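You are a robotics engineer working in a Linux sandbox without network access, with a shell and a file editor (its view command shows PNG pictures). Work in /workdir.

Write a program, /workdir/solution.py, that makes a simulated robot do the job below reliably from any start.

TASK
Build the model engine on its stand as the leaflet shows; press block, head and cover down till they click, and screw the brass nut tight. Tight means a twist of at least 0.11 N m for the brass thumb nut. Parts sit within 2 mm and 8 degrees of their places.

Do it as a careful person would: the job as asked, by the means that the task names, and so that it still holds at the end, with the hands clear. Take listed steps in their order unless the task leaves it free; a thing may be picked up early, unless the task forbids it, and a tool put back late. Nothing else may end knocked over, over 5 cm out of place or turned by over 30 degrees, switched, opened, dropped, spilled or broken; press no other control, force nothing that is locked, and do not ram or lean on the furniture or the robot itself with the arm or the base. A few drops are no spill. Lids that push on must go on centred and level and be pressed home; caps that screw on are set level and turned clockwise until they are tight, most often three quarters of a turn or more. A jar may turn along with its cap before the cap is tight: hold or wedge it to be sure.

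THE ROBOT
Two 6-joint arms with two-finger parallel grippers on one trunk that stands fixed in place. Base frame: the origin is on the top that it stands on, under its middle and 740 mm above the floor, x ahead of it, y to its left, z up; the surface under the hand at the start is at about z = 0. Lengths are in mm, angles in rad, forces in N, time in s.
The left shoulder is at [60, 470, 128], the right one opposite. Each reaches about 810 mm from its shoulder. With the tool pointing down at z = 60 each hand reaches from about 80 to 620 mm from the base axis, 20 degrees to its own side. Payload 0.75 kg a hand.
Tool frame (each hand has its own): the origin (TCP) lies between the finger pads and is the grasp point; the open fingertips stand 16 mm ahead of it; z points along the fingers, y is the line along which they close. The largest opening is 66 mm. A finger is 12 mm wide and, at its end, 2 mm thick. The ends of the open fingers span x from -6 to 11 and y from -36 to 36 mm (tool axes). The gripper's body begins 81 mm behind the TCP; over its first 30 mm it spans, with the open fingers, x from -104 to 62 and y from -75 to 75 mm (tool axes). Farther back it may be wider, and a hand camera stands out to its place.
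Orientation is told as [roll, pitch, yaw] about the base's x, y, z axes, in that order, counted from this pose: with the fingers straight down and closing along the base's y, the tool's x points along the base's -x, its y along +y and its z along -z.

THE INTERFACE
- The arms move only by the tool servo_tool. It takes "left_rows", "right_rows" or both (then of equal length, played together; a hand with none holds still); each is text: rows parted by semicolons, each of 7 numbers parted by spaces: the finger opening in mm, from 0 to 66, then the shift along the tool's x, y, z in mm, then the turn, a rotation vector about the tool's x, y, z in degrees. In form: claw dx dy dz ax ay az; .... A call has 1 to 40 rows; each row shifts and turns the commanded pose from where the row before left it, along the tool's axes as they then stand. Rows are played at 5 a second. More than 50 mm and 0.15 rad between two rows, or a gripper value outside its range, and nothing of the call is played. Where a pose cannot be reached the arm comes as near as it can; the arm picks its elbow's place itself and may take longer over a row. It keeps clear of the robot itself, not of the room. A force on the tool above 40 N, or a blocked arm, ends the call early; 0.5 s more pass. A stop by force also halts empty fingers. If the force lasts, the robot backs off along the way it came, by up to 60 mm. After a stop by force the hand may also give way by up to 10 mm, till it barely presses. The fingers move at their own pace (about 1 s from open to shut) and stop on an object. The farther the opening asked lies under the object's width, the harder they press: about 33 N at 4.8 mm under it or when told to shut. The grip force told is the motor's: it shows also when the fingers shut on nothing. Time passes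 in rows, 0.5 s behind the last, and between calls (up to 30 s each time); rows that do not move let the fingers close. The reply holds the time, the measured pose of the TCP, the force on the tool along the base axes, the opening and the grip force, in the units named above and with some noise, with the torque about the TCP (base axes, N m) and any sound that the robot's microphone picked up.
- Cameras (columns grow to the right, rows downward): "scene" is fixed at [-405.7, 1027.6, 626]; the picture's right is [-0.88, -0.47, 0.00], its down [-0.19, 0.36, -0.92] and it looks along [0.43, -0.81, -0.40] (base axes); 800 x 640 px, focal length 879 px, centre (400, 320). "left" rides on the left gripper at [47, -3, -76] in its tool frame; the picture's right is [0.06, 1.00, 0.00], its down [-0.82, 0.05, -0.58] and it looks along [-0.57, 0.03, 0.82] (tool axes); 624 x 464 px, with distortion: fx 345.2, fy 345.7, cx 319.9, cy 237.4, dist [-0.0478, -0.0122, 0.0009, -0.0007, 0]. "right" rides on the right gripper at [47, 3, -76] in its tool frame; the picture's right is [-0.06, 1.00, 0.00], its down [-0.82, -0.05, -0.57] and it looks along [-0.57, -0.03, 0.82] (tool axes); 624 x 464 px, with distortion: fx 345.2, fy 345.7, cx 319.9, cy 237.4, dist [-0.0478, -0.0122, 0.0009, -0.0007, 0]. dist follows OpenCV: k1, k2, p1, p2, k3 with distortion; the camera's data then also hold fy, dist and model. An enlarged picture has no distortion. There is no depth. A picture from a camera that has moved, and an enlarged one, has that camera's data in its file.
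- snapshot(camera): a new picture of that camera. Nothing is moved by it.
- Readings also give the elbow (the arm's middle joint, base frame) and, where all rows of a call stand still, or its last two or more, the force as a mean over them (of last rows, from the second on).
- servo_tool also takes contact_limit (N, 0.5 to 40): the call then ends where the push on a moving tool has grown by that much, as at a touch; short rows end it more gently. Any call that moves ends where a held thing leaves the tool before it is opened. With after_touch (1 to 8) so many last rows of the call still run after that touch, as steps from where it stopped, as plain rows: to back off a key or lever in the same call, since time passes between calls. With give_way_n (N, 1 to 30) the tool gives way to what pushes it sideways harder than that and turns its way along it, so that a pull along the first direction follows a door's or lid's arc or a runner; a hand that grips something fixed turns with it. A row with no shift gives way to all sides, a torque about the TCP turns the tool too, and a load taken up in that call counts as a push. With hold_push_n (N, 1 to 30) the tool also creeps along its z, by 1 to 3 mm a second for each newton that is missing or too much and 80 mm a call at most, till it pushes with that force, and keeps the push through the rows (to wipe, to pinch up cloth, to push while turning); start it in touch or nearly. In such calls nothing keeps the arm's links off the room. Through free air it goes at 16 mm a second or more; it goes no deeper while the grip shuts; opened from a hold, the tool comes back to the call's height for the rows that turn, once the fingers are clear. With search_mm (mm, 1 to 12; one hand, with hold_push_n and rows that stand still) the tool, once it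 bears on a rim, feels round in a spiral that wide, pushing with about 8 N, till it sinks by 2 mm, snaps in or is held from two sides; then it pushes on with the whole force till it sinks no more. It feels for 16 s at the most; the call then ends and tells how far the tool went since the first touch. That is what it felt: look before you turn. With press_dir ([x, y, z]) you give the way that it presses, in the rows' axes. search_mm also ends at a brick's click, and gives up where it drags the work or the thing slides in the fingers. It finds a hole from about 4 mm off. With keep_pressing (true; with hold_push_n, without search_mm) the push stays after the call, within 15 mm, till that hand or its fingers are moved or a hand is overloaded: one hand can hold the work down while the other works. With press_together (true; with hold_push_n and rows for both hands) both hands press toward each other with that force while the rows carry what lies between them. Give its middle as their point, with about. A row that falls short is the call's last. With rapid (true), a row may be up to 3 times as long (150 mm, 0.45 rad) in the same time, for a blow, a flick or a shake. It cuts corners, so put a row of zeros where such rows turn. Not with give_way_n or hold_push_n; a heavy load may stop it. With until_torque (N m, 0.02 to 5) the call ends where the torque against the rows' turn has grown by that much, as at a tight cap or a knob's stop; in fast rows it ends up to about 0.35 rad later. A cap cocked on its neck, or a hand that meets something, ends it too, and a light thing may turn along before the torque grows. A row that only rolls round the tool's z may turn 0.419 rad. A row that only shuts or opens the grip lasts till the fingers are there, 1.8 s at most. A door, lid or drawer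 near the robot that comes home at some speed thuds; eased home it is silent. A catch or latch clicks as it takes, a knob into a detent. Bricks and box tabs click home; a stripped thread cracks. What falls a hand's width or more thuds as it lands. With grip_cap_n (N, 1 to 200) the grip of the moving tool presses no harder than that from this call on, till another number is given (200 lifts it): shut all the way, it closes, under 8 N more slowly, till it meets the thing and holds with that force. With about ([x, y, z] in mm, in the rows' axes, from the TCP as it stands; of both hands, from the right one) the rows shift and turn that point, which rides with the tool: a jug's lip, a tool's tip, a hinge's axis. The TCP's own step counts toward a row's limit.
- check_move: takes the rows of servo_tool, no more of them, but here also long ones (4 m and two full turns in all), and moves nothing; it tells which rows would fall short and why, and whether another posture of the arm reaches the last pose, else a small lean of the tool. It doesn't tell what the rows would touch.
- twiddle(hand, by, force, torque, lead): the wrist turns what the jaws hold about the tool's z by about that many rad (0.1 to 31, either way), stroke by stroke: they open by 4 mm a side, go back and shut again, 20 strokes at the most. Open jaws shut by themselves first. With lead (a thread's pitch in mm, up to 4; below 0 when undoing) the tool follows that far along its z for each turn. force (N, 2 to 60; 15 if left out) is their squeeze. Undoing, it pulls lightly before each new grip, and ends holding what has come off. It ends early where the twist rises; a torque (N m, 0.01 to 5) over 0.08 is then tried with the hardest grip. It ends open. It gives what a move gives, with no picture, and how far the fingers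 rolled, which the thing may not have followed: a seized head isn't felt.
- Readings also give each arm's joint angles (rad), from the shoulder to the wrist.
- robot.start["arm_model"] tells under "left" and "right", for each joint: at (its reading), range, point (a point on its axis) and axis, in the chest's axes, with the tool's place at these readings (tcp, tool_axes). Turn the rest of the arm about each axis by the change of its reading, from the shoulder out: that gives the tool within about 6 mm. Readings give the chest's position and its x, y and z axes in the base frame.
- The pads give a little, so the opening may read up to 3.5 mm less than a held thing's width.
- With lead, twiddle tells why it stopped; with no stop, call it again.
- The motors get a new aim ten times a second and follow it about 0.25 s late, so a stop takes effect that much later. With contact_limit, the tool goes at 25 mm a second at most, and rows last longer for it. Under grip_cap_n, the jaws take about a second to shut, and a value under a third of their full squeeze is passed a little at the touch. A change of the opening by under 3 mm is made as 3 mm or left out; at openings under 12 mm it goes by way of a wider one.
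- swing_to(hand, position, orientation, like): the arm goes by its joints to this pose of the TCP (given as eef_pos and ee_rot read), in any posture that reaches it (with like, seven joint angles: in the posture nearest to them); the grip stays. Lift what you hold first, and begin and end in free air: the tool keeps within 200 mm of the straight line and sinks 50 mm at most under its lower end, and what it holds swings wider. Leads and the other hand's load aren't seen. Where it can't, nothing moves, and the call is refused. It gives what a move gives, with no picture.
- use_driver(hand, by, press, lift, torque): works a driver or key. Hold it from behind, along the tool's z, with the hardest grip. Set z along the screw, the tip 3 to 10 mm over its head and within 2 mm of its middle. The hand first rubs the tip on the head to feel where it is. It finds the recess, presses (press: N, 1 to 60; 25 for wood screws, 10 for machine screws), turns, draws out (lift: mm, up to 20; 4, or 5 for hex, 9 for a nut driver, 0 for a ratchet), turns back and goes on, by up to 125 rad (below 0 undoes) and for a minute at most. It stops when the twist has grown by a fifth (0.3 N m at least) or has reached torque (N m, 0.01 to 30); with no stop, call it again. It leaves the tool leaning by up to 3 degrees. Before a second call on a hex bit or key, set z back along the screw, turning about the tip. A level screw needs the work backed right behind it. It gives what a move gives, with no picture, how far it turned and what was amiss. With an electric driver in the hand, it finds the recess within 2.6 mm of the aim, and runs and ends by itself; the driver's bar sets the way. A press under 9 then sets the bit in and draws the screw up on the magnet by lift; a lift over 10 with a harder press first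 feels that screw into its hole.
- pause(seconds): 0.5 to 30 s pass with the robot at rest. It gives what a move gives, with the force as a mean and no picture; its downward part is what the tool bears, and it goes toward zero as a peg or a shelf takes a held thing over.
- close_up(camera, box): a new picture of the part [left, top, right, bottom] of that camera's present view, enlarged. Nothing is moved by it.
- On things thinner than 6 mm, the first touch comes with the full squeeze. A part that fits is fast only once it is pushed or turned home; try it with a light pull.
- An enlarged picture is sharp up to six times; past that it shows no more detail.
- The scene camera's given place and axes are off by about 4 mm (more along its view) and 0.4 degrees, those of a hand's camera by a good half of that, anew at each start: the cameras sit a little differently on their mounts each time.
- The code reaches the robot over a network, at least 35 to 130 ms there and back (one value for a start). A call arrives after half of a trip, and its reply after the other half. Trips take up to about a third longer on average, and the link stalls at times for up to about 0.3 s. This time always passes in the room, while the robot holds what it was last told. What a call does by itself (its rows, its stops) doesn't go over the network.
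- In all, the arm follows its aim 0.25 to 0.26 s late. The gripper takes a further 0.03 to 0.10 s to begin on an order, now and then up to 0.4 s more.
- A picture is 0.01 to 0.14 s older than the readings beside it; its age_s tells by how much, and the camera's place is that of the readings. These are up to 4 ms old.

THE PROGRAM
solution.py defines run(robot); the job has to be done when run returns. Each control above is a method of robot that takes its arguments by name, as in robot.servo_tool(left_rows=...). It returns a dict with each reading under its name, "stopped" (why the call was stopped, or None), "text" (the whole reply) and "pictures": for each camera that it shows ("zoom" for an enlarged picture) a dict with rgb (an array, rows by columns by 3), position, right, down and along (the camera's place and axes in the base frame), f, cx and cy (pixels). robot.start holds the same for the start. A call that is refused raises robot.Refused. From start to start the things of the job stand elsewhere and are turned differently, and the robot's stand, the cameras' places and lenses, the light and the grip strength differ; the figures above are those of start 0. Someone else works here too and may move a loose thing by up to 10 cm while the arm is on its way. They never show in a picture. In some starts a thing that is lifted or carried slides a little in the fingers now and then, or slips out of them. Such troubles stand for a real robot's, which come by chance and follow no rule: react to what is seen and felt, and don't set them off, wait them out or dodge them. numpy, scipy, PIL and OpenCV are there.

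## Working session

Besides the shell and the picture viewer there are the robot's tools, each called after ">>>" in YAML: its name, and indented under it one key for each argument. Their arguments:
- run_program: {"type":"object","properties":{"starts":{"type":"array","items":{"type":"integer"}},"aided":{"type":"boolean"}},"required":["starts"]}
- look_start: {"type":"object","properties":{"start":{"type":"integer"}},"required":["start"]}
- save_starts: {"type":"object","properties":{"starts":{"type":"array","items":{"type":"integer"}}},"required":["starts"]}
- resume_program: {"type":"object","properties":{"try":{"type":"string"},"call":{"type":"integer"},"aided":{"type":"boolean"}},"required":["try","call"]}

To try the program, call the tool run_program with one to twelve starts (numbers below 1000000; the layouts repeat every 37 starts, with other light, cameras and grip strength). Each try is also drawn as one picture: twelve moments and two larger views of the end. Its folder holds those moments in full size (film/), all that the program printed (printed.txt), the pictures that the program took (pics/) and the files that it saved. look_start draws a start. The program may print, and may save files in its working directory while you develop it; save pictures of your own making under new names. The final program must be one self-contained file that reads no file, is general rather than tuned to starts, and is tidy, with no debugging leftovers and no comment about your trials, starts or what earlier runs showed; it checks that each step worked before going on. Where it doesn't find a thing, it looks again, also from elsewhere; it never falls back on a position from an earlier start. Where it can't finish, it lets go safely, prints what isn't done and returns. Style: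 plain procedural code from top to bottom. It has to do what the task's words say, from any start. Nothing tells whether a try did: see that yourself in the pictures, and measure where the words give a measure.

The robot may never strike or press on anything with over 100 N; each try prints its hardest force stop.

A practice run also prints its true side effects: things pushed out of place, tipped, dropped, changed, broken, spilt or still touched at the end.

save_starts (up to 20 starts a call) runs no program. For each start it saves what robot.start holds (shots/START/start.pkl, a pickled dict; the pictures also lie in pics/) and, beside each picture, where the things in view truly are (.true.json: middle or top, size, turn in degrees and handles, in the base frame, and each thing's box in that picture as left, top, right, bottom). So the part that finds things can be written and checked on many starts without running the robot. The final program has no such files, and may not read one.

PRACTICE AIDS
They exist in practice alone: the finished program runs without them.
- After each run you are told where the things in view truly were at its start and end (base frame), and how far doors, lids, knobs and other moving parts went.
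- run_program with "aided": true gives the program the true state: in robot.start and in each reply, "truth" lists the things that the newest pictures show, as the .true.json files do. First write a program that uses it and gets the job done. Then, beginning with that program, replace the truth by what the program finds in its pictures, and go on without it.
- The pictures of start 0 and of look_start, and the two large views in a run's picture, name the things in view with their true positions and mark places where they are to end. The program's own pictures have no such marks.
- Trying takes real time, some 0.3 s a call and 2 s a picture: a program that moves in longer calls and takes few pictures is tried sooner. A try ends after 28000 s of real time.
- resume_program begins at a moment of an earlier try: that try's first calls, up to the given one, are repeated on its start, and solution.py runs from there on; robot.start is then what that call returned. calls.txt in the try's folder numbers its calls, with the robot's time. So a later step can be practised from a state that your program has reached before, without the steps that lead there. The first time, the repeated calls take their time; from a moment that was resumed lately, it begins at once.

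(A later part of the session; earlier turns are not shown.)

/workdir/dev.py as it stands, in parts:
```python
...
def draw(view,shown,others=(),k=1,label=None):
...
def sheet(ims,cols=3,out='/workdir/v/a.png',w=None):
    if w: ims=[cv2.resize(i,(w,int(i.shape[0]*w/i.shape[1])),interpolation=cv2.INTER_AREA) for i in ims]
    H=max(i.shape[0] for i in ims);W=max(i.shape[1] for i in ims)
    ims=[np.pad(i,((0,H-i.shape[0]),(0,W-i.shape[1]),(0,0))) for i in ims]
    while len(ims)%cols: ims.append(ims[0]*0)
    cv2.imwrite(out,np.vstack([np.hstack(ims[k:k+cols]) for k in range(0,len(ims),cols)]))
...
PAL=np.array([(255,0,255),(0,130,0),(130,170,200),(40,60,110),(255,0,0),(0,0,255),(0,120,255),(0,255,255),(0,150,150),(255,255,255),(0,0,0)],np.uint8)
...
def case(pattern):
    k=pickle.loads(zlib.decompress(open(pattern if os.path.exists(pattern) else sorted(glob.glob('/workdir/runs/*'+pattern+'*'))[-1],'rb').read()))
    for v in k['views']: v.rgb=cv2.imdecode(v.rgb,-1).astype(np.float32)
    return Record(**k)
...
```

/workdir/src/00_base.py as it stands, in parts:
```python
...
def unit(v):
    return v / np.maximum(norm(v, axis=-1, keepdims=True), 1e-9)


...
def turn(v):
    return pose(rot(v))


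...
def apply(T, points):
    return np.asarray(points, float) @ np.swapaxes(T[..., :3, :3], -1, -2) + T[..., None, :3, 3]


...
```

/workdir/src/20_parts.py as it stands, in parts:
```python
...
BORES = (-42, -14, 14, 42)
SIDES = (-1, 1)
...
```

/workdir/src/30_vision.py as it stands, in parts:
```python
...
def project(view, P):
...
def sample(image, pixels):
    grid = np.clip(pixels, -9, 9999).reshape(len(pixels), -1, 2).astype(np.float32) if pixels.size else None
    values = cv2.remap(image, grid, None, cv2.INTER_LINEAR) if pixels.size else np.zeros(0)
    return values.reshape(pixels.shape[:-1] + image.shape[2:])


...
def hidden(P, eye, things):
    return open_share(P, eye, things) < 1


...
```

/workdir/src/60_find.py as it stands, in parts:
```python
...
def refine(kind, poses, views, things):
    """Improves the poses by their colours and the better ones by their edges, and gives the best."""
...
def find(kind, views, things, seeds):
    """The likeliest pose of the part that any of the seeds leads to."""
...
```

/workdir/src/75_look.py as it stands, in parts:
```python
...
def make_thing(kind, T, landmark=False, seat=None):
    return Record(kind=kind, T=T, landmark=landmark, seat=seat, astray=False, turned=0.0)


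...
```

```bash
cd /workdir; cat src/70_plan.py src/50_see.py; cat dev.py t4.py x_try.py x_log.py
```

```text
# ---------------------------------------------------------------------------------------------------------------------
# Choosing a grip that suits both where a part lies and where it is to go
# ---------------------------------------------------------------------------------------------------------------------

FLAT, ALONG = np.eye(4), turn(Y * np.pi / 2)


def grips(spot, width, leans, cost=0.0, headings=(0,)):
    """Tool poses with the pads at a spot of the part, leaning from its axis by any angle between the two (degrees).

    What is thin may also be taken with the very tips.
    """
    angles = np.radians(np.linspace(*leans, 1 + round((leans[1] - leans[0]) / 11)))
    turns = [leaning(heading, lean) for heading in headings for lean in np.unique([angles, -angles])]
    return [Record(tool=pose(R, spot - R @ (PAD + Z * back)), width=width, cost=cost + back / 2)
            for R in turns for back in ((0, 2.5) if width < 20 else (0,))]


def box_grips(places, height):
    return [grip for x in places for grip in grips((x, 0, height), 54, (0, 44), abs(x) / 20, (0, np.pi))]


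def shaft_grips(width, balance, places):
    return [grip for z in places for grip in grips((0, 0, z), width, (57, 123), abs(z - balance) / 10)]


GRIPS = dict(
    crank=shaft_grips(27, -12, (-34.5, -21.5, -6.5, 6.5, 21.5)),
    block=box_grips((-35, 0, 35), 52),
    piston=grips((0, 0, 17), 23, (0, 77)) + grips((0, 0, 11), 23, (90, 170)) + grips((0, 0, -17), 10, (90, 180), 2),
    head=box_grips((-33, 33), 14),
    cam=grips((0, 0, 0), 10, (90, 90), -2) + grips((0, 0, 28), 10, (90, 90), -2) + shaft_grips(11, 14, (-14, 14, 42)),
    cover=box_grips((-35, 0, 35), 17),
    boot=grips((0, 0, 6), 14, (0, 77)) + grips((0, 0, 3), 14, (90, 170)) + grips((0, 0, -9.5), 8, (90, 180), 3),
    cleaner=grips((0, 0, 1.5), 50, (0, 110)),
    nut=grips((0, 0, 2.5), 26, (0, 99)) + grips((0, 0, -0.5), 26, (110, 176)))

# squeeze: the hardest grip (N) that a part is given; shafts are brittle, and the air cleaner is paper.
# entry: how high over its seat it first meets the engine. drop: how high over its seat it is let go.
# feet: its points that have to find their places. rests: how it may be set down on the mat.
PINS = [(-61, -19, 0), (61, -19, 0)]
FITS = dict(
    crank=Record(squeeze=12, entry=14, drop=0, feet=[(0, 0, -61), (0, 0, 61)], rests=[ALONG]),
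    block=Record(squeeze=200, entry=10, drop=0, feet=PINS, rests=[FLAT]),
    piston=Record(squeeze=20, entry=23, drop=17, feet=[(0, 0, 1)], rests=[ALONG]),
    head=Record(squeeze=200, entry=10, drop=0, feet=PINS, rests=[FLAT]),
    cam=Record(squeeze=12, entry=12, drop=0, feet=[(0, 0, -55), (0, 0, 55)], rests=[ALONG]),
    cover=Record(squeeze=200, entry=16, drop=0, feet=PINS, rests=[FLAT]),
    boot=Record(squeeze=14, entry=11, drop=0, feet=[(0, 0, -12)], rests=[ALONG]),
    cleaner=Record(squeeze=6, entry=28, drop=1, feet=[(0, 0, -7)], rests=[FLAT]),
    nut=Record(squeeze=6, entry=15, drop=11, feet=[(0, 0, -6)], rests=[FLAT, ALONG]))


def spins(kind, T):
    """The poses that come to the same thing for this part. For a round one, the first has its y axis level."""
    if kind in BOXES:
        return T[None]
    level = pose(rot(Z * np.arctan2(T[1, 2], T[0, 2])) @ rot(Y * angle(T[:3, 2], Z)), T[:3, 3])
    return level @ turn(np.arange(32)[:, None] * np.pi / 16 * Z)


def strain(arm, tools, width, things):
    """How hard it is to work at each tool pose and to get away from it: for the joints, and for want of room."""
    poses = tools.reshape(-1, 4, 4)
    costs = np.full(len(poses), np.inf)
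    index = np.flatnonzero(poses[:, 2, 2] < -0.25)
    if len(index):
        T = poses[index]
        q = posture(arm, np.stack([T, T @ shift(0, 0, -15), T @ shift(0, 0, -40), shift(0, 0, 50) @ T]))
        slack = np.where(np.ptp(q, axis=0).max(-1) < 0.7, leeway(arm, q).min(0), -1)
        able = slack > 0
        if able.any():
            room = np.array([hand_gaps(arm, stage[able], min(width, 66), things) for stage in q]).min((0, 1))
            costs[index[able]] = (0.1 / (slack[able] + 0.03) + 2 * (1 + T[able, 2, 2])
                                  + 2 * np.exp(-room / 6) + 8 * np.exp(np.minimum(-room, 50)))
    return costs.reshape(tools.shape[:-2])


def efforts(arms, kind, T, spare, things):
    """For each arm and grip: the least strain of holding the part at this pose, and the tool's pose for it."""
    widths = np.array([grip.width for grip in GRIPS[kind]])
    tools = spins(kind, T) @ np.array([[grip.tool] for grip in GRIPS[kind]])
    costs = np.zeros((len(arms), *tools.shape[:2]))
    for (table, arm), width in itertools.product(zip(costs, arms), set(widths)):
        table[widths == width] = strain(arm, tools[widths == width], width + 2 * spare, things)
    return costs.min(2), tools[np.arange(len(tools)), costs.argmin(2)]


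def clear_places(thing, things, rests, count):
    """Poses, turned every which way, in which the part could be set down on a free patch of the mat nearby."""
    form, places = SHAPES[thing.kind], []
    standing = [one for one in others(things, thing) if one.kind != "room"]
    for k in range(count):
        T = turn(Z * 2.4 * k) @ rests[k % len(rests)]
        skin = apply(T, form.skin[:, :3])
        spots = DICE.uniform(-MAT + 15 - skin.min(0)[:2], MAT - 15 - skin.max(0)[:2], (400, 2))
        poses = pose(p=np.c_[spots, np.full(400, -skin[:, 2].min())]) @ T
        room = part_gaps(thing.kind, poses, standing, 120).min(0)
        best = np.argmax(room - norm(spots - DICE.normal(thing.T[:2, 3], 15 * k), axis=1) / 25)
        if room[best] > 3:
            places.append(poses[best])
    return places


def plan(arms, thing, goal, rests=()):
    """The best way to take the part to the goal, or else to one of the rests, from where it can be taken on."""
    kind, things, spares = thing.kind, others(arms[0].things, thing), (6, 3.5)
    takes, tools = zip(*[efforts(arms, kind, thing.T, spare, things) for spare in spares])
    takes = np.array(takes) + [grip.cost for grip in GRIPS[kind]] + 8 / np.reshape(spares, (2, 1, 1))
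    puts = [np.inf + takes[0] if goal is None else efforts(arms, kind, shift(0, 0, FITS[kind].drop) @ goal, 2, things)[0]]
    for rest in rests:
        between = efforts(arms, kind, rest, 6, things)[0]
        puts.append(between + 4 + min((between + puts[0]).min(), 25))
    costs = np.array(puts)[:, None] + takes
    option, spare, side, k = np.unravel_index(costs.argmin(), costs.shape)
    width = GRIPS[kind][k].width
    return Record(cost=costs.min(), arm=arms[side], take=tools[spare][side, k], width=width,
                  opening=width + 2 * spares[spare], rest=[None, *rests][option])


# ---------------------------------------------------------------------------------------------------------------------
# Looking: colours, and finding the hand's true pose from the mat
# ---------------------------------------------------------------------------------------------------------------------

MAT_COLOUR = np.array([66, 96, 78])
FINGER_EDGES = [((6.53, -0.47, 14.77), (-1.59, -0.43, 14.31)), ((8.5, 2.22, 14.94), (19.32, 17.37, -24.1)),
                ((-1.39, -0.25, 12.69), (-17.6, 3.78, -37.67))]


def mount_camera(arm):
    """Finds how the camera sits on the hand, from the open fingers in its picture."""
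    view = arm.eye = make_view(arm.robot.snapshot(camera=arm.hand)["pictures"][arm.hand])
    told = inv(read_pose(arm.reply, arm.hand)) @ view.T
    marks = np.vstack([line(*(np.array(ends) + Y * 33) * (1, s, 1), step=2)[0][1] for ends in FINGER_EDGES for s in SIDES])
    fits = [fit(lambda T: [(moved(view, T), marks)], told @ shift(*guess), spread(1.4, 0.003), -1)
            for guess in itertools.product((-3, 0, 3), (-3, 0, 3), (-4, 0, 4))]
    view.T = max(fits, key=lambda found: found.support - norm(offset(told, found.T)) ** 2 / 40).T


def moved(record, T):
    return Record(**{**vars(record), "T": T})


def mask_fingers(view, width):
    """Clears view.free where the fingers show. The view is posed in the tool's frame."""
    free = np.ones(view.rgb.shape[:2], np.uint8)
    for s in SIDES:
        corners = np.vstack([finger_corners(width, back) for back in range(0, 81, 10)]) * (1, s, 1)
        outline = cv2.convexHull(project(view, corners).astype(np.int32))
        cv2.fillConvexPoly(free, outline, 0)
        cv2.polylines(free, [outline], True, 0, int(view.focal[0] / 60))
    view.free = free.astype(np.float32)
    return view


def hues(rgb):
    """Each pixel's log ratios of red and of blue to green, and its brightness."""
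    logs = np.log(rgb + 2)
    return logs[..., 0] - logs[..., 1], logs[..., 2] - logs[..., 1], rgb.max(-1)


def colour_view(view):
    """Tells each pixel's paint, and where the bare mat shows."""
    red, blue, light = hues(cv2.GaussianBlur(view.rgb, (0, 0), 0.7))
    pale = (abs(red - 0.025) < 0.115) & (abs(blue + 0.03) < 0.13)
    rules = [(PLAIN, view.free < 1),
             (BLUE, (blue > 0.12) & (red < -0.1) & (light > 25)),
             (RED, (red > 0.8) & (blue > -0.3) & (light > 25)),
             (DARK, (light < 25) | (pale & (light < 65))),
             (GREY, pale),
             (GREEN, (abs(red + 0.37) < 0.16) & (abs(blue + 0.2) < 0.14)),
             (WOOD, (abs(red - 0.17) < 0.09) & (abs(blue + 0.34) < 0.14) & (light > 80)),
             (ORANGE, (red > 0.45) & (blue < -0.3)),
             (YELLOW, (blue < -1.2 - 4 * np.maximum(red - 0.2, 0))),
             (BRASS, (blue < -0.56) & (red > -0.05)),
             (BROWN, (red > 0.14) & (light > 35))]
    view.paints = np.select([where for _, where in rules], [paint for paint, _ in rules], PLAIN).astype(np.uint8)
    view.depth = np.full(view.free.shape, 1500, np.float32)
    brush = np.ones((3 + 2 * int(view.focal[0] / 300),) * 2)
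    view.mat = cv2.erode(cv2.morphologyEx(np.float32(view.paints == GREEN), cv2.MORPH_CLOSE, brush), np.ones((3, 3)))


def picture(arm, target=None, radius=None):
    """A view from the hand's camera, enlarged round the target if one is given, with the colours evened out."""
    T = tool_pose(arm) @ arm.eye.T
    if target is None:
        view = make_view(arm.robot.snapshot(camera=arm.hand)["pictures"][arm.hand])
    else:
        size = np.array(arm.eye.rgb.shape[1::-1])
        half = size * np.clip(radius * arm.eye.focal[0] / norm(target - T[:3, 3]) / size[1], 0.1, 0.48)
        middle = np.clip(project(moved(arm.eye, T), target), half, size - half)
        corners = [int(number) for number in (*middle - half, *middle + half)]
        view = make_view(arm.robot.close_up(camera=arm.hand, box=corners)["pictures"]["zoom"])
    view = moved(mask_fingers(moved(view, arm.eye.T), arm.width), T)
    view.screens = body(arm.other)
    red, blue, light = hues(view.rgb)
    green = (abs(red + 0.38) < 0.16) & (abs(blue + 0.22) < 0.2) & (light > 40) & (view.free > 0)
    if target is None and green.mean() > 0.05:
        arm.gain = MAT_COLOUR / np.median(view.rgb[green], axis=0)
    view.rgb = view.rgb * np.float32(arm.gain)
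    colour_view(view)
    return view


def outline_fit(view, doubt):
    """A first, rough pose of the camera, at which the green pixels lie on the mat and the wooden ones off it."""
    green, wood = (cv2.morphologyEx((view.paints == paint) * view.free, cv2.MORPH_OPEN, np.ones((3, 3)))
                   for paint in (GREEN, WOOD))
    if green.mean() < 0.02:
        return view.T, doubt
    cv2.fillConvexPoly(wood, cv2.convexHull(cv2.findNonZero(green)), 0)
    pixels = DICE.permutation(cv2.findNonZero(green + wood)[:, 0])[:15000]
    sides = (green - wood)[pixels[:, 1], pixels[:, 0]]
    rays, root = sight(view, pixels) @ view.T[:3, :3], np.linalg.cholesky(doubt)

    def outside(motion):
        T = nudge(view.T, root @ motion)
        ways = rays @ T[:3, :3].T
        return (abs(T[:2, 3] + ways[:, :2] * T[2, 3] / np.maximum(-ways[:, 2:], 0.05)) - MAT).max(1)

    motion = np.zeros(6)
    for scale in 30, 4:
        motion = least_squares(lambda m: np.r_[np.arctan(np.maximum(sides * outside(m) + 1, 0) / scale), 2 * m], motion,
                               ftol=1e-4, max_nfev=40).x
    rim = abs(outside(motion)) < 5
    J = np.array([outside(motion + 1e-5 * way) - outside(motion) for way in np.eye(6)])[:, rim] / 1e-5
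    return nudge(view.T, root @ motion), root @ inv(np.eye(6) + J @ J.T / max(rim.sum(), 1) / 0.7 ** 2) @ root.T


def locate(arm, *views):
    """Finds the tool's true pose from the mat and the engine in the views, and learns the arm's errors from it."""
    kept = np.ones(len(arm.error))
    kept[DRIFT] = 0.96 * np.exp(-norm(arm.q - arm.last_seen) / 1.5)
    arm.error, arm.last_seen = arm.error * kept, arm.q
    arm.doubt = arm.doubt * np.outer(kept, kept) + ERROR_DOUBT * (1 - kept ** 2)
    here = tool_pose(arm)
    H = offset(here, tool_pose(arm, error=arm.error + 1e-5 * np.eye(len(kept)))).T / 1e-5
    doubt = H @ arm.doubt @ H.T
    fixed = [thing for thing in arm.things if thing.landmark]
    loose = others(arm.things, *fixed)

    def observe(T):
        return [(moved(view, T), marks_in(moved(view, T), fixed, loose)) for view in views]

    T = here @ arm.eye.T
    lever = np.eye(6)
    lever[:3, 3:] = np.cross(T[:3, 3] - here[:3, 3], np.eye(3))
    H, doubt = lever @ H, lever @ doubt @ lever.T
    lost = np.trace(doubt[3:, 3:]) > 0.012 ** 2
    start, window = outline_fit(moved(views[0], T), doubt) if lost else (T, doubt)
    for widening, starts in (1, 160 if lost else 24), (6, 200):
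        found = fit(observe, start, widening * window, -1, starts)
        surprise = offset(T, found.T)
        good = found.support > 30 and found.share > 0.47 and surprise @ inv(doubt + spread(0.7, 0.003)) @ surprise < 60
        if good:
            break
    if good and lost:
        cells = [shift(*MAT / (16, 7.5) * cell, 0) @ found.T for cell in itertools.product((-1, 0, 1), repeat=2)]
        second, found = sorted((fit(observe, cell, doubt / 100, -1, 0) for cell in cells), key=lambda one: one.support)[-2:]
        good = found.support > second.support + 12
    dbg('locate', arm.hand, good, '%.2f %d' % (found.share, found.support), lost, offset(here, found.T @ inv(arm.eye.T)) * MR, '%.1f' % np.sqrt(surprise @ inv(doubt) @ surprise), widening)
    if good:
        gain = arm.doubt @ H.T @ inv(doubt)
        for _ in range(4):
            arm.error = arm.error + gain @ offset(tool_pose(arm) @ arm.eye.T, found.T)
        arm.doubt = arm.doubt - gain @ (doubt - found.doubt) @ gain.T + ERROR_DOUBT * (surprise[3:] @ surprise[3:])
    for view in views:
        view.T = tool_pose(arm) @ arm.eye.T
    if arm.held:
        arm.held.T = tool_pose(arm) @ arm.hold
    return good


def leaning(heading, tilt):
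    """The tool's orientation, fingers down but for the tilt and closing level."""
    return rot(np.multiply.outer(heading, Z)) @ rot(np.multiply.outer(tilt, Y)) @ DOWN


def outlooks(arm, targets, reach, lowest, tilts=(-0.5, 1.0)):
    """Postures, drawn at random, from which the camera sees a target from that far."""
    R = leaning(DICE.uniform(-np.pi, np.pi, len(targets)), DICE.uniform(*tilts, len(targets)))
    T = pose(R, targets - R @ arm.eye.T[:3, 3] - R @ [-0.33, 0, 0.94] * reach)
    q = posture(arm, T)
    q = q[(leeway(arm, q) > 0.05) & (T[:, 2, 3] > lowest)]
    return q[clearance(arm, q) > 25]


def rows_to(arm, q):
    return np.maximum(strides(forward(arm, np.stack([arm.q + 0 * q, q])))[0], abs(q - arm.q).max(-1) / 0.13)


def survey(arms, spots, count, reach):
    """Takes so many views, each from where it adds most to what the others show of the spots."""
    views, seen = [], []
    for arm in np.repeat(arms, count // len(arms)):
        q = outlooks(arm, spots[DICE.integers(len(spots), size=1500)], reach, 0.7 * reach)[:400]
        if not len(q):
            continue
        eyes = tool_pose(arm, q) @ arm.eye.T
        rays = spots - eyes[:, None, :3, 3]
        blank = moved(mask_fingers(arm.eye, arm.claw), np.eye(4))
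        worth = sample(blank.free, project(blank, apply(inv(eyes), spots))) * np.minimum(reach / norm(rays, axis=-1), 1) ** 2
        for shown, ways in seen:
            worth *= 1 - shown * (0.6 + 0.4 * np.exp(-(angle(unit(rays), ways) / 0.3) ** 2))
        travel(arm, q[np.argmax(worth.sum(1) / (40 + rows_to(arm, q)))])
        view = picture(arm)
        if locate(arm, view):
            views.append(view)
            rays = spots - view.T[:3, 3]
            shown = sample(view.free, project(view, spots)) * ~hidden(spots, view.T[:3, 3], arm.things)
            seen.append((shown * np.minimum(1.1 * reach / norm(rays, axis=1), 1) ** 2, unit(rays)))
    return views


import pickle,sys,json,time,re,glob,os
for f in sorted(glob.glob('/workdir/src/*.py')): exec(compile(open(f).read(),f,'exec'))
np.set_printoptions(precision=2,suppress=True,linewidth=200)
def draw(view,shown,others=(),k=1,label=None):
    im=np.clip(view.rgb,0,255).astype(np.uint8)[:,:,::-1].copy()
    if k!=1: im=cv2.resize(im,None,fx=k,fy=k,interpolation=cv2.INTER_CUBIC)
    if len(shown):
      m=marks_in(view,shown,others)
      for a,b,l in zip(project(view,m[:,:3]),project(view,m[:,:3]+m[:,3:6]),m[:,6]):
        d=unit(b-a)*1.5;a=(a+.5)*k-.5
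        cv2.line(im,tuple(((a-d)*16).astype(int).tolist()),tuple(((a+d)*16).astype(int).tolist()),[(255,0,255),(255,255,0),(0,0,255)][int(l)],1,cv2.LINE_AA,4)
    if label: cv2.putText(im,label,(3,14),0,.5,(0,0,0),3);cv2.putText(im,label,(3,14),0,.5,(255,255,255),1)
    return im
def sheet(ims,cols=3,out='/workdir/v/a.png',w=None):
    if w: ims=[cv2.resize(i,(w,int(i.shape[0]*w/i.shape[1])),interpolation=cv2.INTER_AREA) for i in ims]
    H=max(i.shape[0] for i in ims);W=max(i.shape[1] for i in ims)
    ims=[np.pad(i,((0,H-i.shape[0]),(0,W-i.shape[1]),(0,0))) for i in ims]
    while len(ims)%cols: ims.append(ims[0]*0)
    cv2.imwrite(out,np.vstack([np.hstack(ims[k:k+cols]) for k in range(0,len(ims),cols)]))
def load(path):
    d=pickle.load(open(path,'rb'))
    for v in d['views']:
        v.rgb=cv2.imdecode(v.rgb,-1).astype(np.float32); v.free=v.free.astype(np.float32); colour_view(v)
    return d
MR=np.repeat([1,1000],3); QUIET=[False]; DBG=[]
def dbg(*a):
    DBG.append(a)
    if not QUIET[0]: print(*a)
def read_log(path):
    f=open(path+'/log.pkl','rb')
    while True:
        try: name,k,r=pickle.load(f)
        except EOFError: return
        for p in (r.get('pictures') or {}).values(): p['rgb']=cv2.imdecode(p['rgb'],-1)
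        yield name,k,r
def fixed_things(): return [Record(kind='room',T=np.eye(4),landmark=False),Record(kind='robot',T=ROUGH_BASE,landmark=False),Record(kind='leaflet',T=shift(0,175,TABLE),landmark=False),
      Record(kind='mat',T=np.eye(4),landmark=True),Record(kind='plinth',T=SUMP,landmark=True,seat=FLAT),Record(kind='sump',T=SUMP,landmark=True,seat=FLAT)]
def replay(path):
    log=read_log(path); rb=Record(start=next(log)[2]); rb.snapshot=lambda camera:rb.pic
    things=fixed_things(); A={h:make_arm(rb,h,things) for h in('left','right')}; views=[]; truth={}
    for name,k,r in log:
        for t in r.get('truth',[]):
            if not any(n==t['name'] and norm(np.subtract(c,t['centre']))<4 for n,c in truth): truth[(t['name'],tuple(t['centre']))]=t
        if name=='servo_tool':
            for a in A.values(): take_readings(a,r)
        if name=='snapshot':
            rb.pic=r; a=A[k['camera']]
            if not hasattr(a,'eye'): mount_camera(a); continue
            v=picture(a)
            if locate(a,v): views.append(v)
    return list(A.values()),things,views,list(truth.values())
def cached(i):
    V,T,B=pickle.load(open(f'/workdir/cache/{i}.pkl','rb'))
    for v in V: v.screens=[]; v.rgb=v.rgb.astype(np.float32); v.free=v.free.astype(np.float32); colour_view(v)
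    things=fixed_things(); things[1].T=B
    return V,T,things
def layouts(): return sorted(int(os.path.basename(f)[:-4]) for f in glob.glob('/workdir/cache/[0-9]*.pkl'))
def crop(v,c,rad,shown=(),size=120,label=None):
    k=size/2/(rad*v.focal[0]/norm(c-v.T[:3,3]));p=project(v,c);M=np.array([[k,0,size/2-k*p[0]],[0,k,size/2-k*p[1]]])
    w=lambda a:cv2.warpAffine(a,M,(size,size),flags=cv2.INTER_LINEAR)
    return draw(Record(screens=[],T=v.T,rgb=w(v.rgb),free=w(v.free),mat=w(v.mat),lens=v.lens,focal=v.focal*k,centre=v.centre*k+M[:,2]),shown,label=label)
def seeing(V,c,things=()): return sorted([v for v in V if sample(v.free,project(v,c[None]+np.r_[np.eye(3),-np.eye(3)]*10)).min()>.9 and not hidden(c[None],v.T[:3,3],things)[0]],key=lambda v:norm(v.T[:3,3]-c))
PAL=np.array([(255,0,255),(0,130,0),(130,170,200),(40,60,110),(255,0,0),(0,0,255),(0,120,255),(0,255,255),(0,150,150),(255,255,255),(0,0,0)],np.uint8)
def joint_log(path,hand):
    log=read_log(path); rb=Record(start=next(log)[2]); a=make_arm(rb,hand,[]); C=forward(a,a.q); out=[]
    for n,(name,k,r) in enumerate(log,1):
        if hand+'_eef_pos' not in r: continue
        take_readings(a,r)
        if hand+'_rows' in k:
            for row in k[hand+'_rows'].split(';'):
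                x=np.array(row.split(),float); C=C@pose(rot(np.radians(x[4:])),x[1:4])
            if r['stopped']: C=forward(a,a.q)
            out.append(Record(n=n,t=r['t'],q=a.q,aim=backward(a,C),rows=k[hand+'_rows'].count(';')+1,F=np.array(r[hand+'_ft_force']),M=np.array(r[hand+'_torque']),r=r))
    return a,out
def top_map(things,label='',k=.5):
    im=np.full((int(620*k),int(1000*k),3),200,np.uint8); px=lambda P:((np.asarray(P)[...,:2]*[1,-1]+[500,280])*k).astype(int)
    cv2.rectangle(im,tuple(px(-MAT).tolist()),tuple(px(MAT).tolist()),(90,130,90),-1)
    P=np.vstack([np.c_[apply(t.T,SHAPES[t.kind].skin[:,:3]),SHAPES[t.kind].skin[:,7]] for t in things if t.kind!='room'])
    for p in P[np.argsort(P[:,2])]: cv2.circle(im,tuple(px(p).tolist()),2 if p[3]in(0,2,4,5) else 1,[(150,150,150),*PAL[1:].tolist(),(230,230,230)][int(p[3])],-1)
    for t in things:
        if t.kind=='block': cv2.arrowedLine(im,tuple(px(point(t.T,(0,0,33))).tolist()),tuple(px(point(t.T,(0,0,110))).tolist()),(0,0,255),2)
    cv2.putText(im,label,(3,20),0,.7,(0,0,0),2); return im
def things_of(i): return pickle.load(open(f'/workdir/cache/things{i}.pkl','rb'))
import zlib
def case(pattern):
    k=pickle.loads(zlib.decompress(open(pattern if os.path.exists(pattern) else sorted(glob.glob('/workdir/runs/*'+pattern+'*'))[-1],'rb').read()))
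    for v in k['views']: v.rgb=cv2.imdecode(v.rgb,-1).astype(np.float32)
    return Record(**k)
def show(*a): pass
exec(open('mock.py').read().split("if __name__")[0])
def setup(things):
    A,_=pickle.loads(A0)
    for a,o in zip(A,A[::-1]):
        a.things,a.other=things,o; a.error*=0; a.bias=DROOP; a.berth=0; a.error[:3]=things[1].T[:3,3]-ROUGH_BASE[:3,3]; a.aim=a.q=np.array([-0.35*np.sign(a.shoulder[1]),-.3,1.75,0,1.55,0])
    return A
if __name__=='__main__':
  things=things_of(5); A=setup(things); c=loose(things,'cleaner')[0]; print(c.T, [mounts(a,a.error)[0][:3,3] for a in A])
  for sp in 6,3.5: print(efforts(A,'cleaner',c.T,sp,others(things,c))[0])
  print(efforts(A,'cleaner',on_engine(things,STEPS[-2][1]),2,others(things,c))[0])
  sheet([top_map(things_of(i),str(i)) for i in (5,11)],2)
import os
_run,_persist,_set_up=run,persist,set_up
def save_state(arms):
    pickle.dump(([Record(**{k:v for k,v in vars(a).items() if k not in('robot','other','things')}) for a in arms],arms[0].things),open('state%d.pkl'%LOG.n,'wb'))
def persist(tries,work,arms,*d):
    if d and any(t.kind==d[0] and np.allclose(t.seat,d[1]) for t in engine(arms[0].things)): return True
    kind=d[0] if d else work.__name__
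    if kind=='get_bearings' and LOG.n>10: return True
    for a in arms: a.eye.rgb=a.eye.rgb.astype(np.uint8)
    dbg('=== STEP',kind); save_state(arms)
    if kind==UNTIL: return False
    return _persist(min(tries,TRIES),work,arms,*d)
TRIES=99
def EXP(*a): pass
_find,_refit,_take_stock,_track_engine=find,refit,take_stock,track_engine
def find(kind,views,things,seeds):
    if len(views)<4: dump_case('find_'+kind,kind=kind,views=views,things=things,seeds=seeds)
    return _find(kind,views,things,seeds)
def refit(thing,guesses,pivot,doubt,views,things):
    import inspect as I
    dump_case(I.stack()[1].function+'_'+thing.kind,thing=thing,guesses=guesses,pivot=pivot,doubt=doubt,views=views,things=things)
    return _refit(thing,guesses,pivot,doubt,views,things)
def take_stock(things,views,low,high):
    dump_case('stock',things=things,views=views,low=low,high=high); return _take_stock(things,views,low,high)
def track_engine(things,views):
    dump_case('engine',things=things,views=views); return _track_engine(things,views)
def set_up(robot):
    if not robot.start['t']: return _set_up(robot)
    A,things=pickle.load(open(RESUME,'rb')); LOG.n=int(RESUME.split('state')[1][:-4])
    for a,o in zip(A,A[::-1]): a.robot,a.other,a.things,a.berth=robot,o,things,getattr(a,"berth",0)
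    return A
def run(robot):
    robot.start.setdefault('t',1)
    try: _run(Logged(robot))
    except Exception:
        import traceback; dbg('CRASH',traceback.format_exc()); print('CRASH')
    import resource; dbg('END cpu %.0f mem %d'%(time.process_time(),resource.getrusage(0).ru_maxrss/1024))
UNTIL=RESUME=None
import pickle, time
np.set_printoptions(precision=2,suppress=True,linewidth=200,legacy='1.25')
MR=np.repeat([1,1000],3); LOG=Record(n=0,t=0,file=None,robot=None)
def dbg(*a):
    if LOG.file is None: LOG.file=open('dbg.txt','w')
    print('[%d %.0f]'%(LOG.n,LOG.t),*a,file=LOG.file,flush=True)
class Logged:
    def __init__(s,robot): s.r=robot; s.start=robot.start; s.Refused=robot.Refused; s.f=open('log.pkl','wb'); s.truth=[]; s.note('start',{},robot.start); LOG.robot=s
    def note(s,name,k,r):
        r=dict(r); LOG.t=r.get('t',LOG.t); s.truth=r.get('truth',s.truth)
        if r.get('pictures'): r['pictures']={c:{**p,'rgb':cv2.imencode('.png',p['rgb'],[cv2.IMWRITE_PNG_COMPRESSION,1])[1]} for c,p in r['pictures'].items()}
        pickle.dump((name,k,r),s.f); s.f.flush()
    def __getattr__(s,name):
        def f(**k):
            r=getattr(s.r,name)(**k); LOG.n+=1; s.note(name,k,r); return r
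        return f
def show(tag,views,thing):
    for k,v in enumerate(views):
        im=np.clip(v.rgb,0,255).astype(np.uint8)[:,:,::-1].copy()
        m=marks_in(v,[thing])
        for a in project(v,m[:,:3]): cv2.circle(im,tuple((a*16).astype(int).tolist()),20,(255,0,255),-1,cv2.LINE_AA,4)
        cv2.putText(im,'%d %s %s'%(LOG.n,tag,thing.kind),(3,24),0,.9,(0,255,255),2)
        cv2.imwrite('s%04d_%d_%s_%s.jpg'%(LOG.n,k,tag,thing.kind),im)
import zlib
def pack_view(v): return Record(**{**vars(v),'rgb':cv2.imencode('.jpg',np.clip(v.rgb,0,255).astype(np.uint8),[cv2.IMWRITE_JPEG_QUALITY,97,cv2.IMWRITE_JPEG_SAMPLING_FACTOR,cv2.IMWRITE_JPEG_SAMPLING_FACTOR_444])[1]})
def dump_case(tag,**k):
    k['views']=[pack_view(v) for v in k['views']]; k['truth']=LOG.robot.truth
    open('c%04d_%s.pkl'%(LOG.n,tag),'wb').write(zlib.compress(pickle.dumps(k),1))
```

```bash
cd /workdir; ls runs/055_start27/c*block* | head -40; grep -n "block" runs/055_start27/dbg.txt | head -30; ls runs/05[35]_*/c*find_block* | wc -l
```

```text
runs/055_start27/c0089_find_block.pkl
runs/055_start27/c0092_reach_for_block.pkl
runs/055_start27/c0105_check_hold_block.pkl
runs/055_start27/c0111_check_hold_block.pkl
runs/055_start27/c0135_check_hold_block.pkl
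runs/055_start27/c0155_check_hold_block.pkl
runs/055_start27/c0166_check_hold_block.pkl
runs/055_start27/c0180_check_hold_block.pkl
runs/055_start27/c0191_check_hold_block.pkl
runs/055_start27/c0204_check_hold_block.pkl
runs/055_start27/c0210_check_hold_block.pkl
runs/055_start27/c0232_find_block.pkl
runs/055_start27/c0235_reach_for_block.pkl
runs/055_start27/c0241_find_block.pkl
runs/055_start27/c0259_find_block.pkl
runs/055_start27/c0262_reach_for_block.pkl
runs/055_start27/c0274_check_hold_block.pkl
runs/055_start27/c0280_check_hold_block.pkl
runs/055_start27/c0296_check_hold_block.pkl
runs/055_start27/c0311_inspect_block.pkl
17:[33 53] stock block [-218.1    70.25    0.28] [0.47 0.77 0.61]
67:[83 153] === STEP block
70:[89 163] examine block [  0.73   0.57 398.27   1.  ] [-218.44   70.48   -0.28] [-0.35  0.23 -0.56]
71:[89 163] PLAN block 2.0 left 54 [-0.19  0.01 -0.98] True
73:[92 169] refit block 1 0.73 166 [-0.34  0.03  0.08 -4.06 -8.13  0.78]
82:[105 194] refit block 2 0.50 279 [-1.37  0.03  0.3   6.74 -2.16 -3.89]
86:[111 198] refit block 2 0.50 274 [ 0.18  0.07  0.21 -9.14 62.48 -1.48]
111:[135 224] refit block 2 0.47 258 [-0.2   0.42  0.63 -0.59  3.79  4.78]
131:[155 243] refit block 2 0.49 268 [ 0.22  0.1  -0.46  3.36 20.49 -6.19]
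141:[166 253] refit block 2 0.47 256 [ 0.22  0.19  0.   -1.66 17.17 -1.28]
155:[180 267] refit block 2 0.47 259 [-0.21  0.43  0.08 -1.56 19.22 11.09]
165:[191 277] refit block 2 0.46 250 [-0.17 -0.07  0.28 -0.07  4.47  0.04]
172:[196 285] SETBACK the block does not go in
176:[204 304] refit block 2 0.63 287 [-0.78 -1.01 -0.51 20.93  9.17  1.18]
180:[210 307] refit block 2 0.64 290 [ 0.05 -0.12 -0.13 -0.2   2.12 -0.39]
191:[232 337] examine block [  0.69   0.79 549.46   1.  ] [-211.83   61.2    -0.25] [ 0.15 -0.04  0.43]
192:[232 337] PLAN block 2.0 left 54 [ 0. -0. -1.] True
194:[235 342] refit block 1 0.26 58 [-3.09  1.37  0.51 -5.57 -7.19  1.76]
195:[235 342] SETBACK the block has moved
199:[241 348] examine block [  0.73   0.69 488.93   1.  ] [-239.43    3.16   -0.09] [-27.61 -58.04   0.16]
209:[259 375] examine block [  0.74   0.73 542.61   1.  ] [-239.56    3.4    -0.25] [-0.13  0.24 -0.16]
210:[259 375] PLAN block 2.2 left 54 [ 0. -0. -1.] True
212:[262 381] refit block 1 0.77 171 [ 0.03  0.16  0.36 -3.09 -5.45 -0.93]
220:[274 401] refit block 2 0.60 327 [ 0.3   0.08 -0.39 -1.96 -5.63 -1.01]
224:[280 405] refit block 2 0.63 349 [-0.28  0.09  0.28  2.66  0.83  0.85]
240:[296 420] refit block 2 0.60 326 [ 0.07 -0.08 -0.01 -7.72 -2.21 -0.87]
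245:[311 442] refit block 2 0.73 532 [ 0.86 -0.24 -1.3  -5.08 14.75 -3.6 ]
33
```

```bash
cd /workdir; cp -r src old/src_c10; cat > t7.py <<'E'
exec(open('dev.py').read()); QUIET[0]=True
k=case('runs/055_start27/c0089_find_block.pkl')
f=find('block',k.views,k.things,list(k.seeds))
print(f.T,f.match,f.share,f.support); print(k.seeds[0])
T2=f.T@turn(Z*np.pi)
ims=[]
for T in f.T,T2:
    g=refine('block',T[None],k.views,k.things); print(g.match,g.share,g.support,g.worth)
    ims+=[draw(v,[make_thing('block',g.T)]) for v in k.views]
ims+=[PAL[v.paints] for v in k.views]
sheet(ims,2,w=500)
E
python t7.py
```

```text
[[  -1.     -0.      0.   -218.44]
 [   0.     -1.     -0.01   70.47]
 [   0.     -0.01    1.     -0.28]
 [   0.      0.      0.      1.  ]] 0.7295519877736673 0.5733166245452641 398.4550540589585
[[   1.     -0.     -0.   -218.1 ]
 [   0.      1.      0.     70.25]
 [   0.     -0.      1.      0.28]
 [   0.      0.      0.      1.  ]]
0.7295519877736673 0.5734848811196368 397.99850749702796 0.4183870349789763
0.7087956152130522 0.5518825846003893 395.14793057387874 0.3911719560772023
```

View /workdir/v/a.png

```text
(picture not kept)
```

```bash
cd /workdir; cat > t7.py <<'E'
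exec(open('dev.py').read()); QUIET[0]=True
from multiprocessing import Pool
def one(p):
    k=case(p)
    f=find('block',k.views,k.things,list(k.seeds))
    out=[p[5:30],'%.2f %.2f up%.1f'%(f.match,f.share,f.T[2,2])]
    for T in f.T,f.T@turn(Z*np.pi):
        s=''
        for v in k.views:
            eye=v.T[:3,3]
            for tag,P,n in ('d',[(s*61,-19,66) for s in SIDES],Z),('D',[(s*61,-19,69) for s in SIDES],Z),('p',[(x,-27,43) for x in BORES],-Y):
                P=apply(T,P); px=project(v,P); ok=(unit(eye-P)@(T[:3,:3]@n)>0.25)&(sample(v.free,px)>.9)&~hidden(P,eye,k.things)
                c=sample(v.rgb,px); b=(c[:,2]-c[:,0])/(c[:,2]+c[:,0]+1)
                if ok.any(): s+=' '+tag+','.join('%d'%(100*x) for x in (b[ok] if tag!='p' else [b[ok].mean()]))
        out.append('|'+s)
    return out,f.T
ps=sorted(glob.glob('runs/05[35]_*/c*find_block*'))
with Pool(8) as P: R=P.map(one,ps)
for r,T in R: print(*r)
pickle.dump(dict(zip(ps,[T for _,T in R])),open('cache/blocks.pkl','wb'))
E
nproc; time python t7.py
```

```text
2
053_start0/c0086_find_blo 0.73 0.51 up0.0 | | p51 p41
053_start0/c0123_find_blo 0.76 0.63 up1.0 | d17,-2 D10,-5 d17,10 D3,-6 p-53 | d48,42 D44,7 d51,52 D49,50
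053_start11/c0109_find_bl 0.75 0.67 up1.0 | d-2,20 D-14,14 d0,39 D-14,0 p-46 | d49,52 D35,52 d45,49 D49,47
053_start14/c0082_find_bl 0.74 0.70 up-0.0 | d2,1 D0,0 | p51 d48,11 D50,-1 p41
053_start14/c0131_find_bl 0.67 0.60 up1.0 | d20,-5 D10,-15 d-14,19 D-19,10 | d51,49 D52,8 d51,49 D50,51
053_start16/c0098_find_bl 0.71 0.71 up1.0 | d25,34 D-9,-1 p-42 d33,8 D20,1 | d41,45 D45,45 d50,46 D47,42
053_start18/c0087_find_bl 0.73 0.63 up1.0 | d13,24 D0,-7 p-52 d25,5 D22,-2 | d51,52 D50,51 d39,35 D34,44
053_start19/c0085_find_bl 0.74 0.78 up1.0 | d36,25 D6,10 d-15,24 D-17,19 | d56,54 D54,53 p50 d39,40 D39,41
053_start19/c0094_find_bl 0.79 0.75 up1.0 | d-14 D-19 d33,33 D4,15 | d40,42 D36,45 d54,53 D54,53 p57
053_start20/c0083_find_bl 0.71 0.67 up1.0 | d9,24 D-3,-7 p-50 d-17,27 D-17,15 | d50,50 D49,50 d37,41 D40,33
053_start41/c0119_find_bl 0.72 0.67 up0.0 | | p49 p47
053_start41/c0159_find_bl 0.70 0.65 up1.0 | d18,46 D-1,9 p-44 d30,44 D0,22 | d49,49 D48,46 d48,50 D45,51 p25
053_start5/c0084_find_blo 0.71 0.65 up1.0 | d24,12 D14,2 d-15,25 D-21,12 | d51,47 D49,34 d43,42 D43,45
053_start5/c0093_find_blo 0.78 0.56 up1.0 | d-15,29 D-14,6 d31,55 D2,15 | d50,48 D21,51 d53,53 D53,50 p56
053_start7/c0089_find_blo 0.76 0.57 up1.0 | d12,10 D1,-10 p-46 d6,16 D-10,13 | d51,51 D49,46 d45,50 D39,50
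055_start21/c0086_find_bl 0.74 0.64 up1.0 | d38,22 D6,-9 p-45 d6,22 D-12,19 | d51,51 D51,49 d53,56 D52,53 p41
055_start22/c0098_find_bl 0.75 0.73 up1.0 | d17,13 D4,-5 p-44 d14,29 D-9,21 | d53,52 D53,42 d51,52 D50,49
055_start23/c0086_find_bl 0.69 0.72 up1.0 | d27,21 D6,-5 p-44 d-14,41 D-17,18 | d50,48 D47,48 d34,41 D42,31
055_start24/c0350_find_bl 0.75 0.50 up0.0 | | p48 p49
055_start24/c0417_find_bl 0.81 0.65 up1.0 | d-4,27 D-13,19 d44,54 D12,24 | d50,52 D42,53 d45,27 D40,24 p48
055_start25/c0088_find_bl 0.64 0.60 up1.0 | d8,28 D-7,-3 p-52 d27,8 D17,0 | d51,52 D51,51 d52,51 D50,41
055_start25/c0151_find_bl 0.69 0.74 up1.0 | d32,33 D5,27 d24,-18 D19,-20 | d53,53 D48,53 p49 d48,48 D43,53
055_start26/c0087_find_bl 0.74 0.69 up1.0 | d25,22 D15,-3 p-21 d-6,29 D-15,20 | d53,49 D51,17 d46,45 D42,48
055_start27/c0089_find_bl 0.73 0.57 up1.0 | d46,46 D43,47 d46,48 D48,48 | d-16,38 D-21,19 d35,35 D9,-2 p-43
055_start27/c0232_find_bl 0.69 0.79 up1.0 | d22,-13 D16,-14 d40,38 D7,32 | d53,52 D52,48 d50,47 D50,50 p45
055_start27/c0241_find_bl 0.73 0.69 up1.0 | d32 D-23,17 d18,14 D-7,2 p-53 | d51 D49 d47,41 D46
055_start27/c0259_find_bl 0.74 0.73 up1.0 | d-10,27 D-17,15 d3,44 D-10,15 p-48 | d50,51 D10,51 d49,49 D45,44
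055_start28/c0098_find_bl 0.83 0.70 up-0.0 | d1,2 D0,0 | d17,46 D-28,38 p51 p41
055_start28/c0142_find_bl 0.75 0.76 up1.0 | d29,-8 D22,-14 d40,19 D19,12 | d49,50 D48,33 d51,49 D52,51 p56
055_start29/c0084_find_bl 0.73 0.71 up1.0 | d43,41 D8,13 p-50 d18,2 D11,-4 | d49,49 D49,49 d52,45 D50,8
055_start29/c0093_find_bl 0.80 0.67 up1.0 | d18,27 D5,10 d-14,34 D-19,25 | d23,53 D54 p41 d37,39 D41,39
055_start30/c0091_find_bl 0.81 0.60 up0.0 | | p52 d38 D49 p39
055_start30/c0160_find_bl 0.68 0.67 up1.0 | d26,-3 D16,-13 d43,28 D8,-11 p-50 | d50,49 D49,10 d45,32 D49,37
real	0m30.347s
user	0m58.329s
sys	0m0.528s
```

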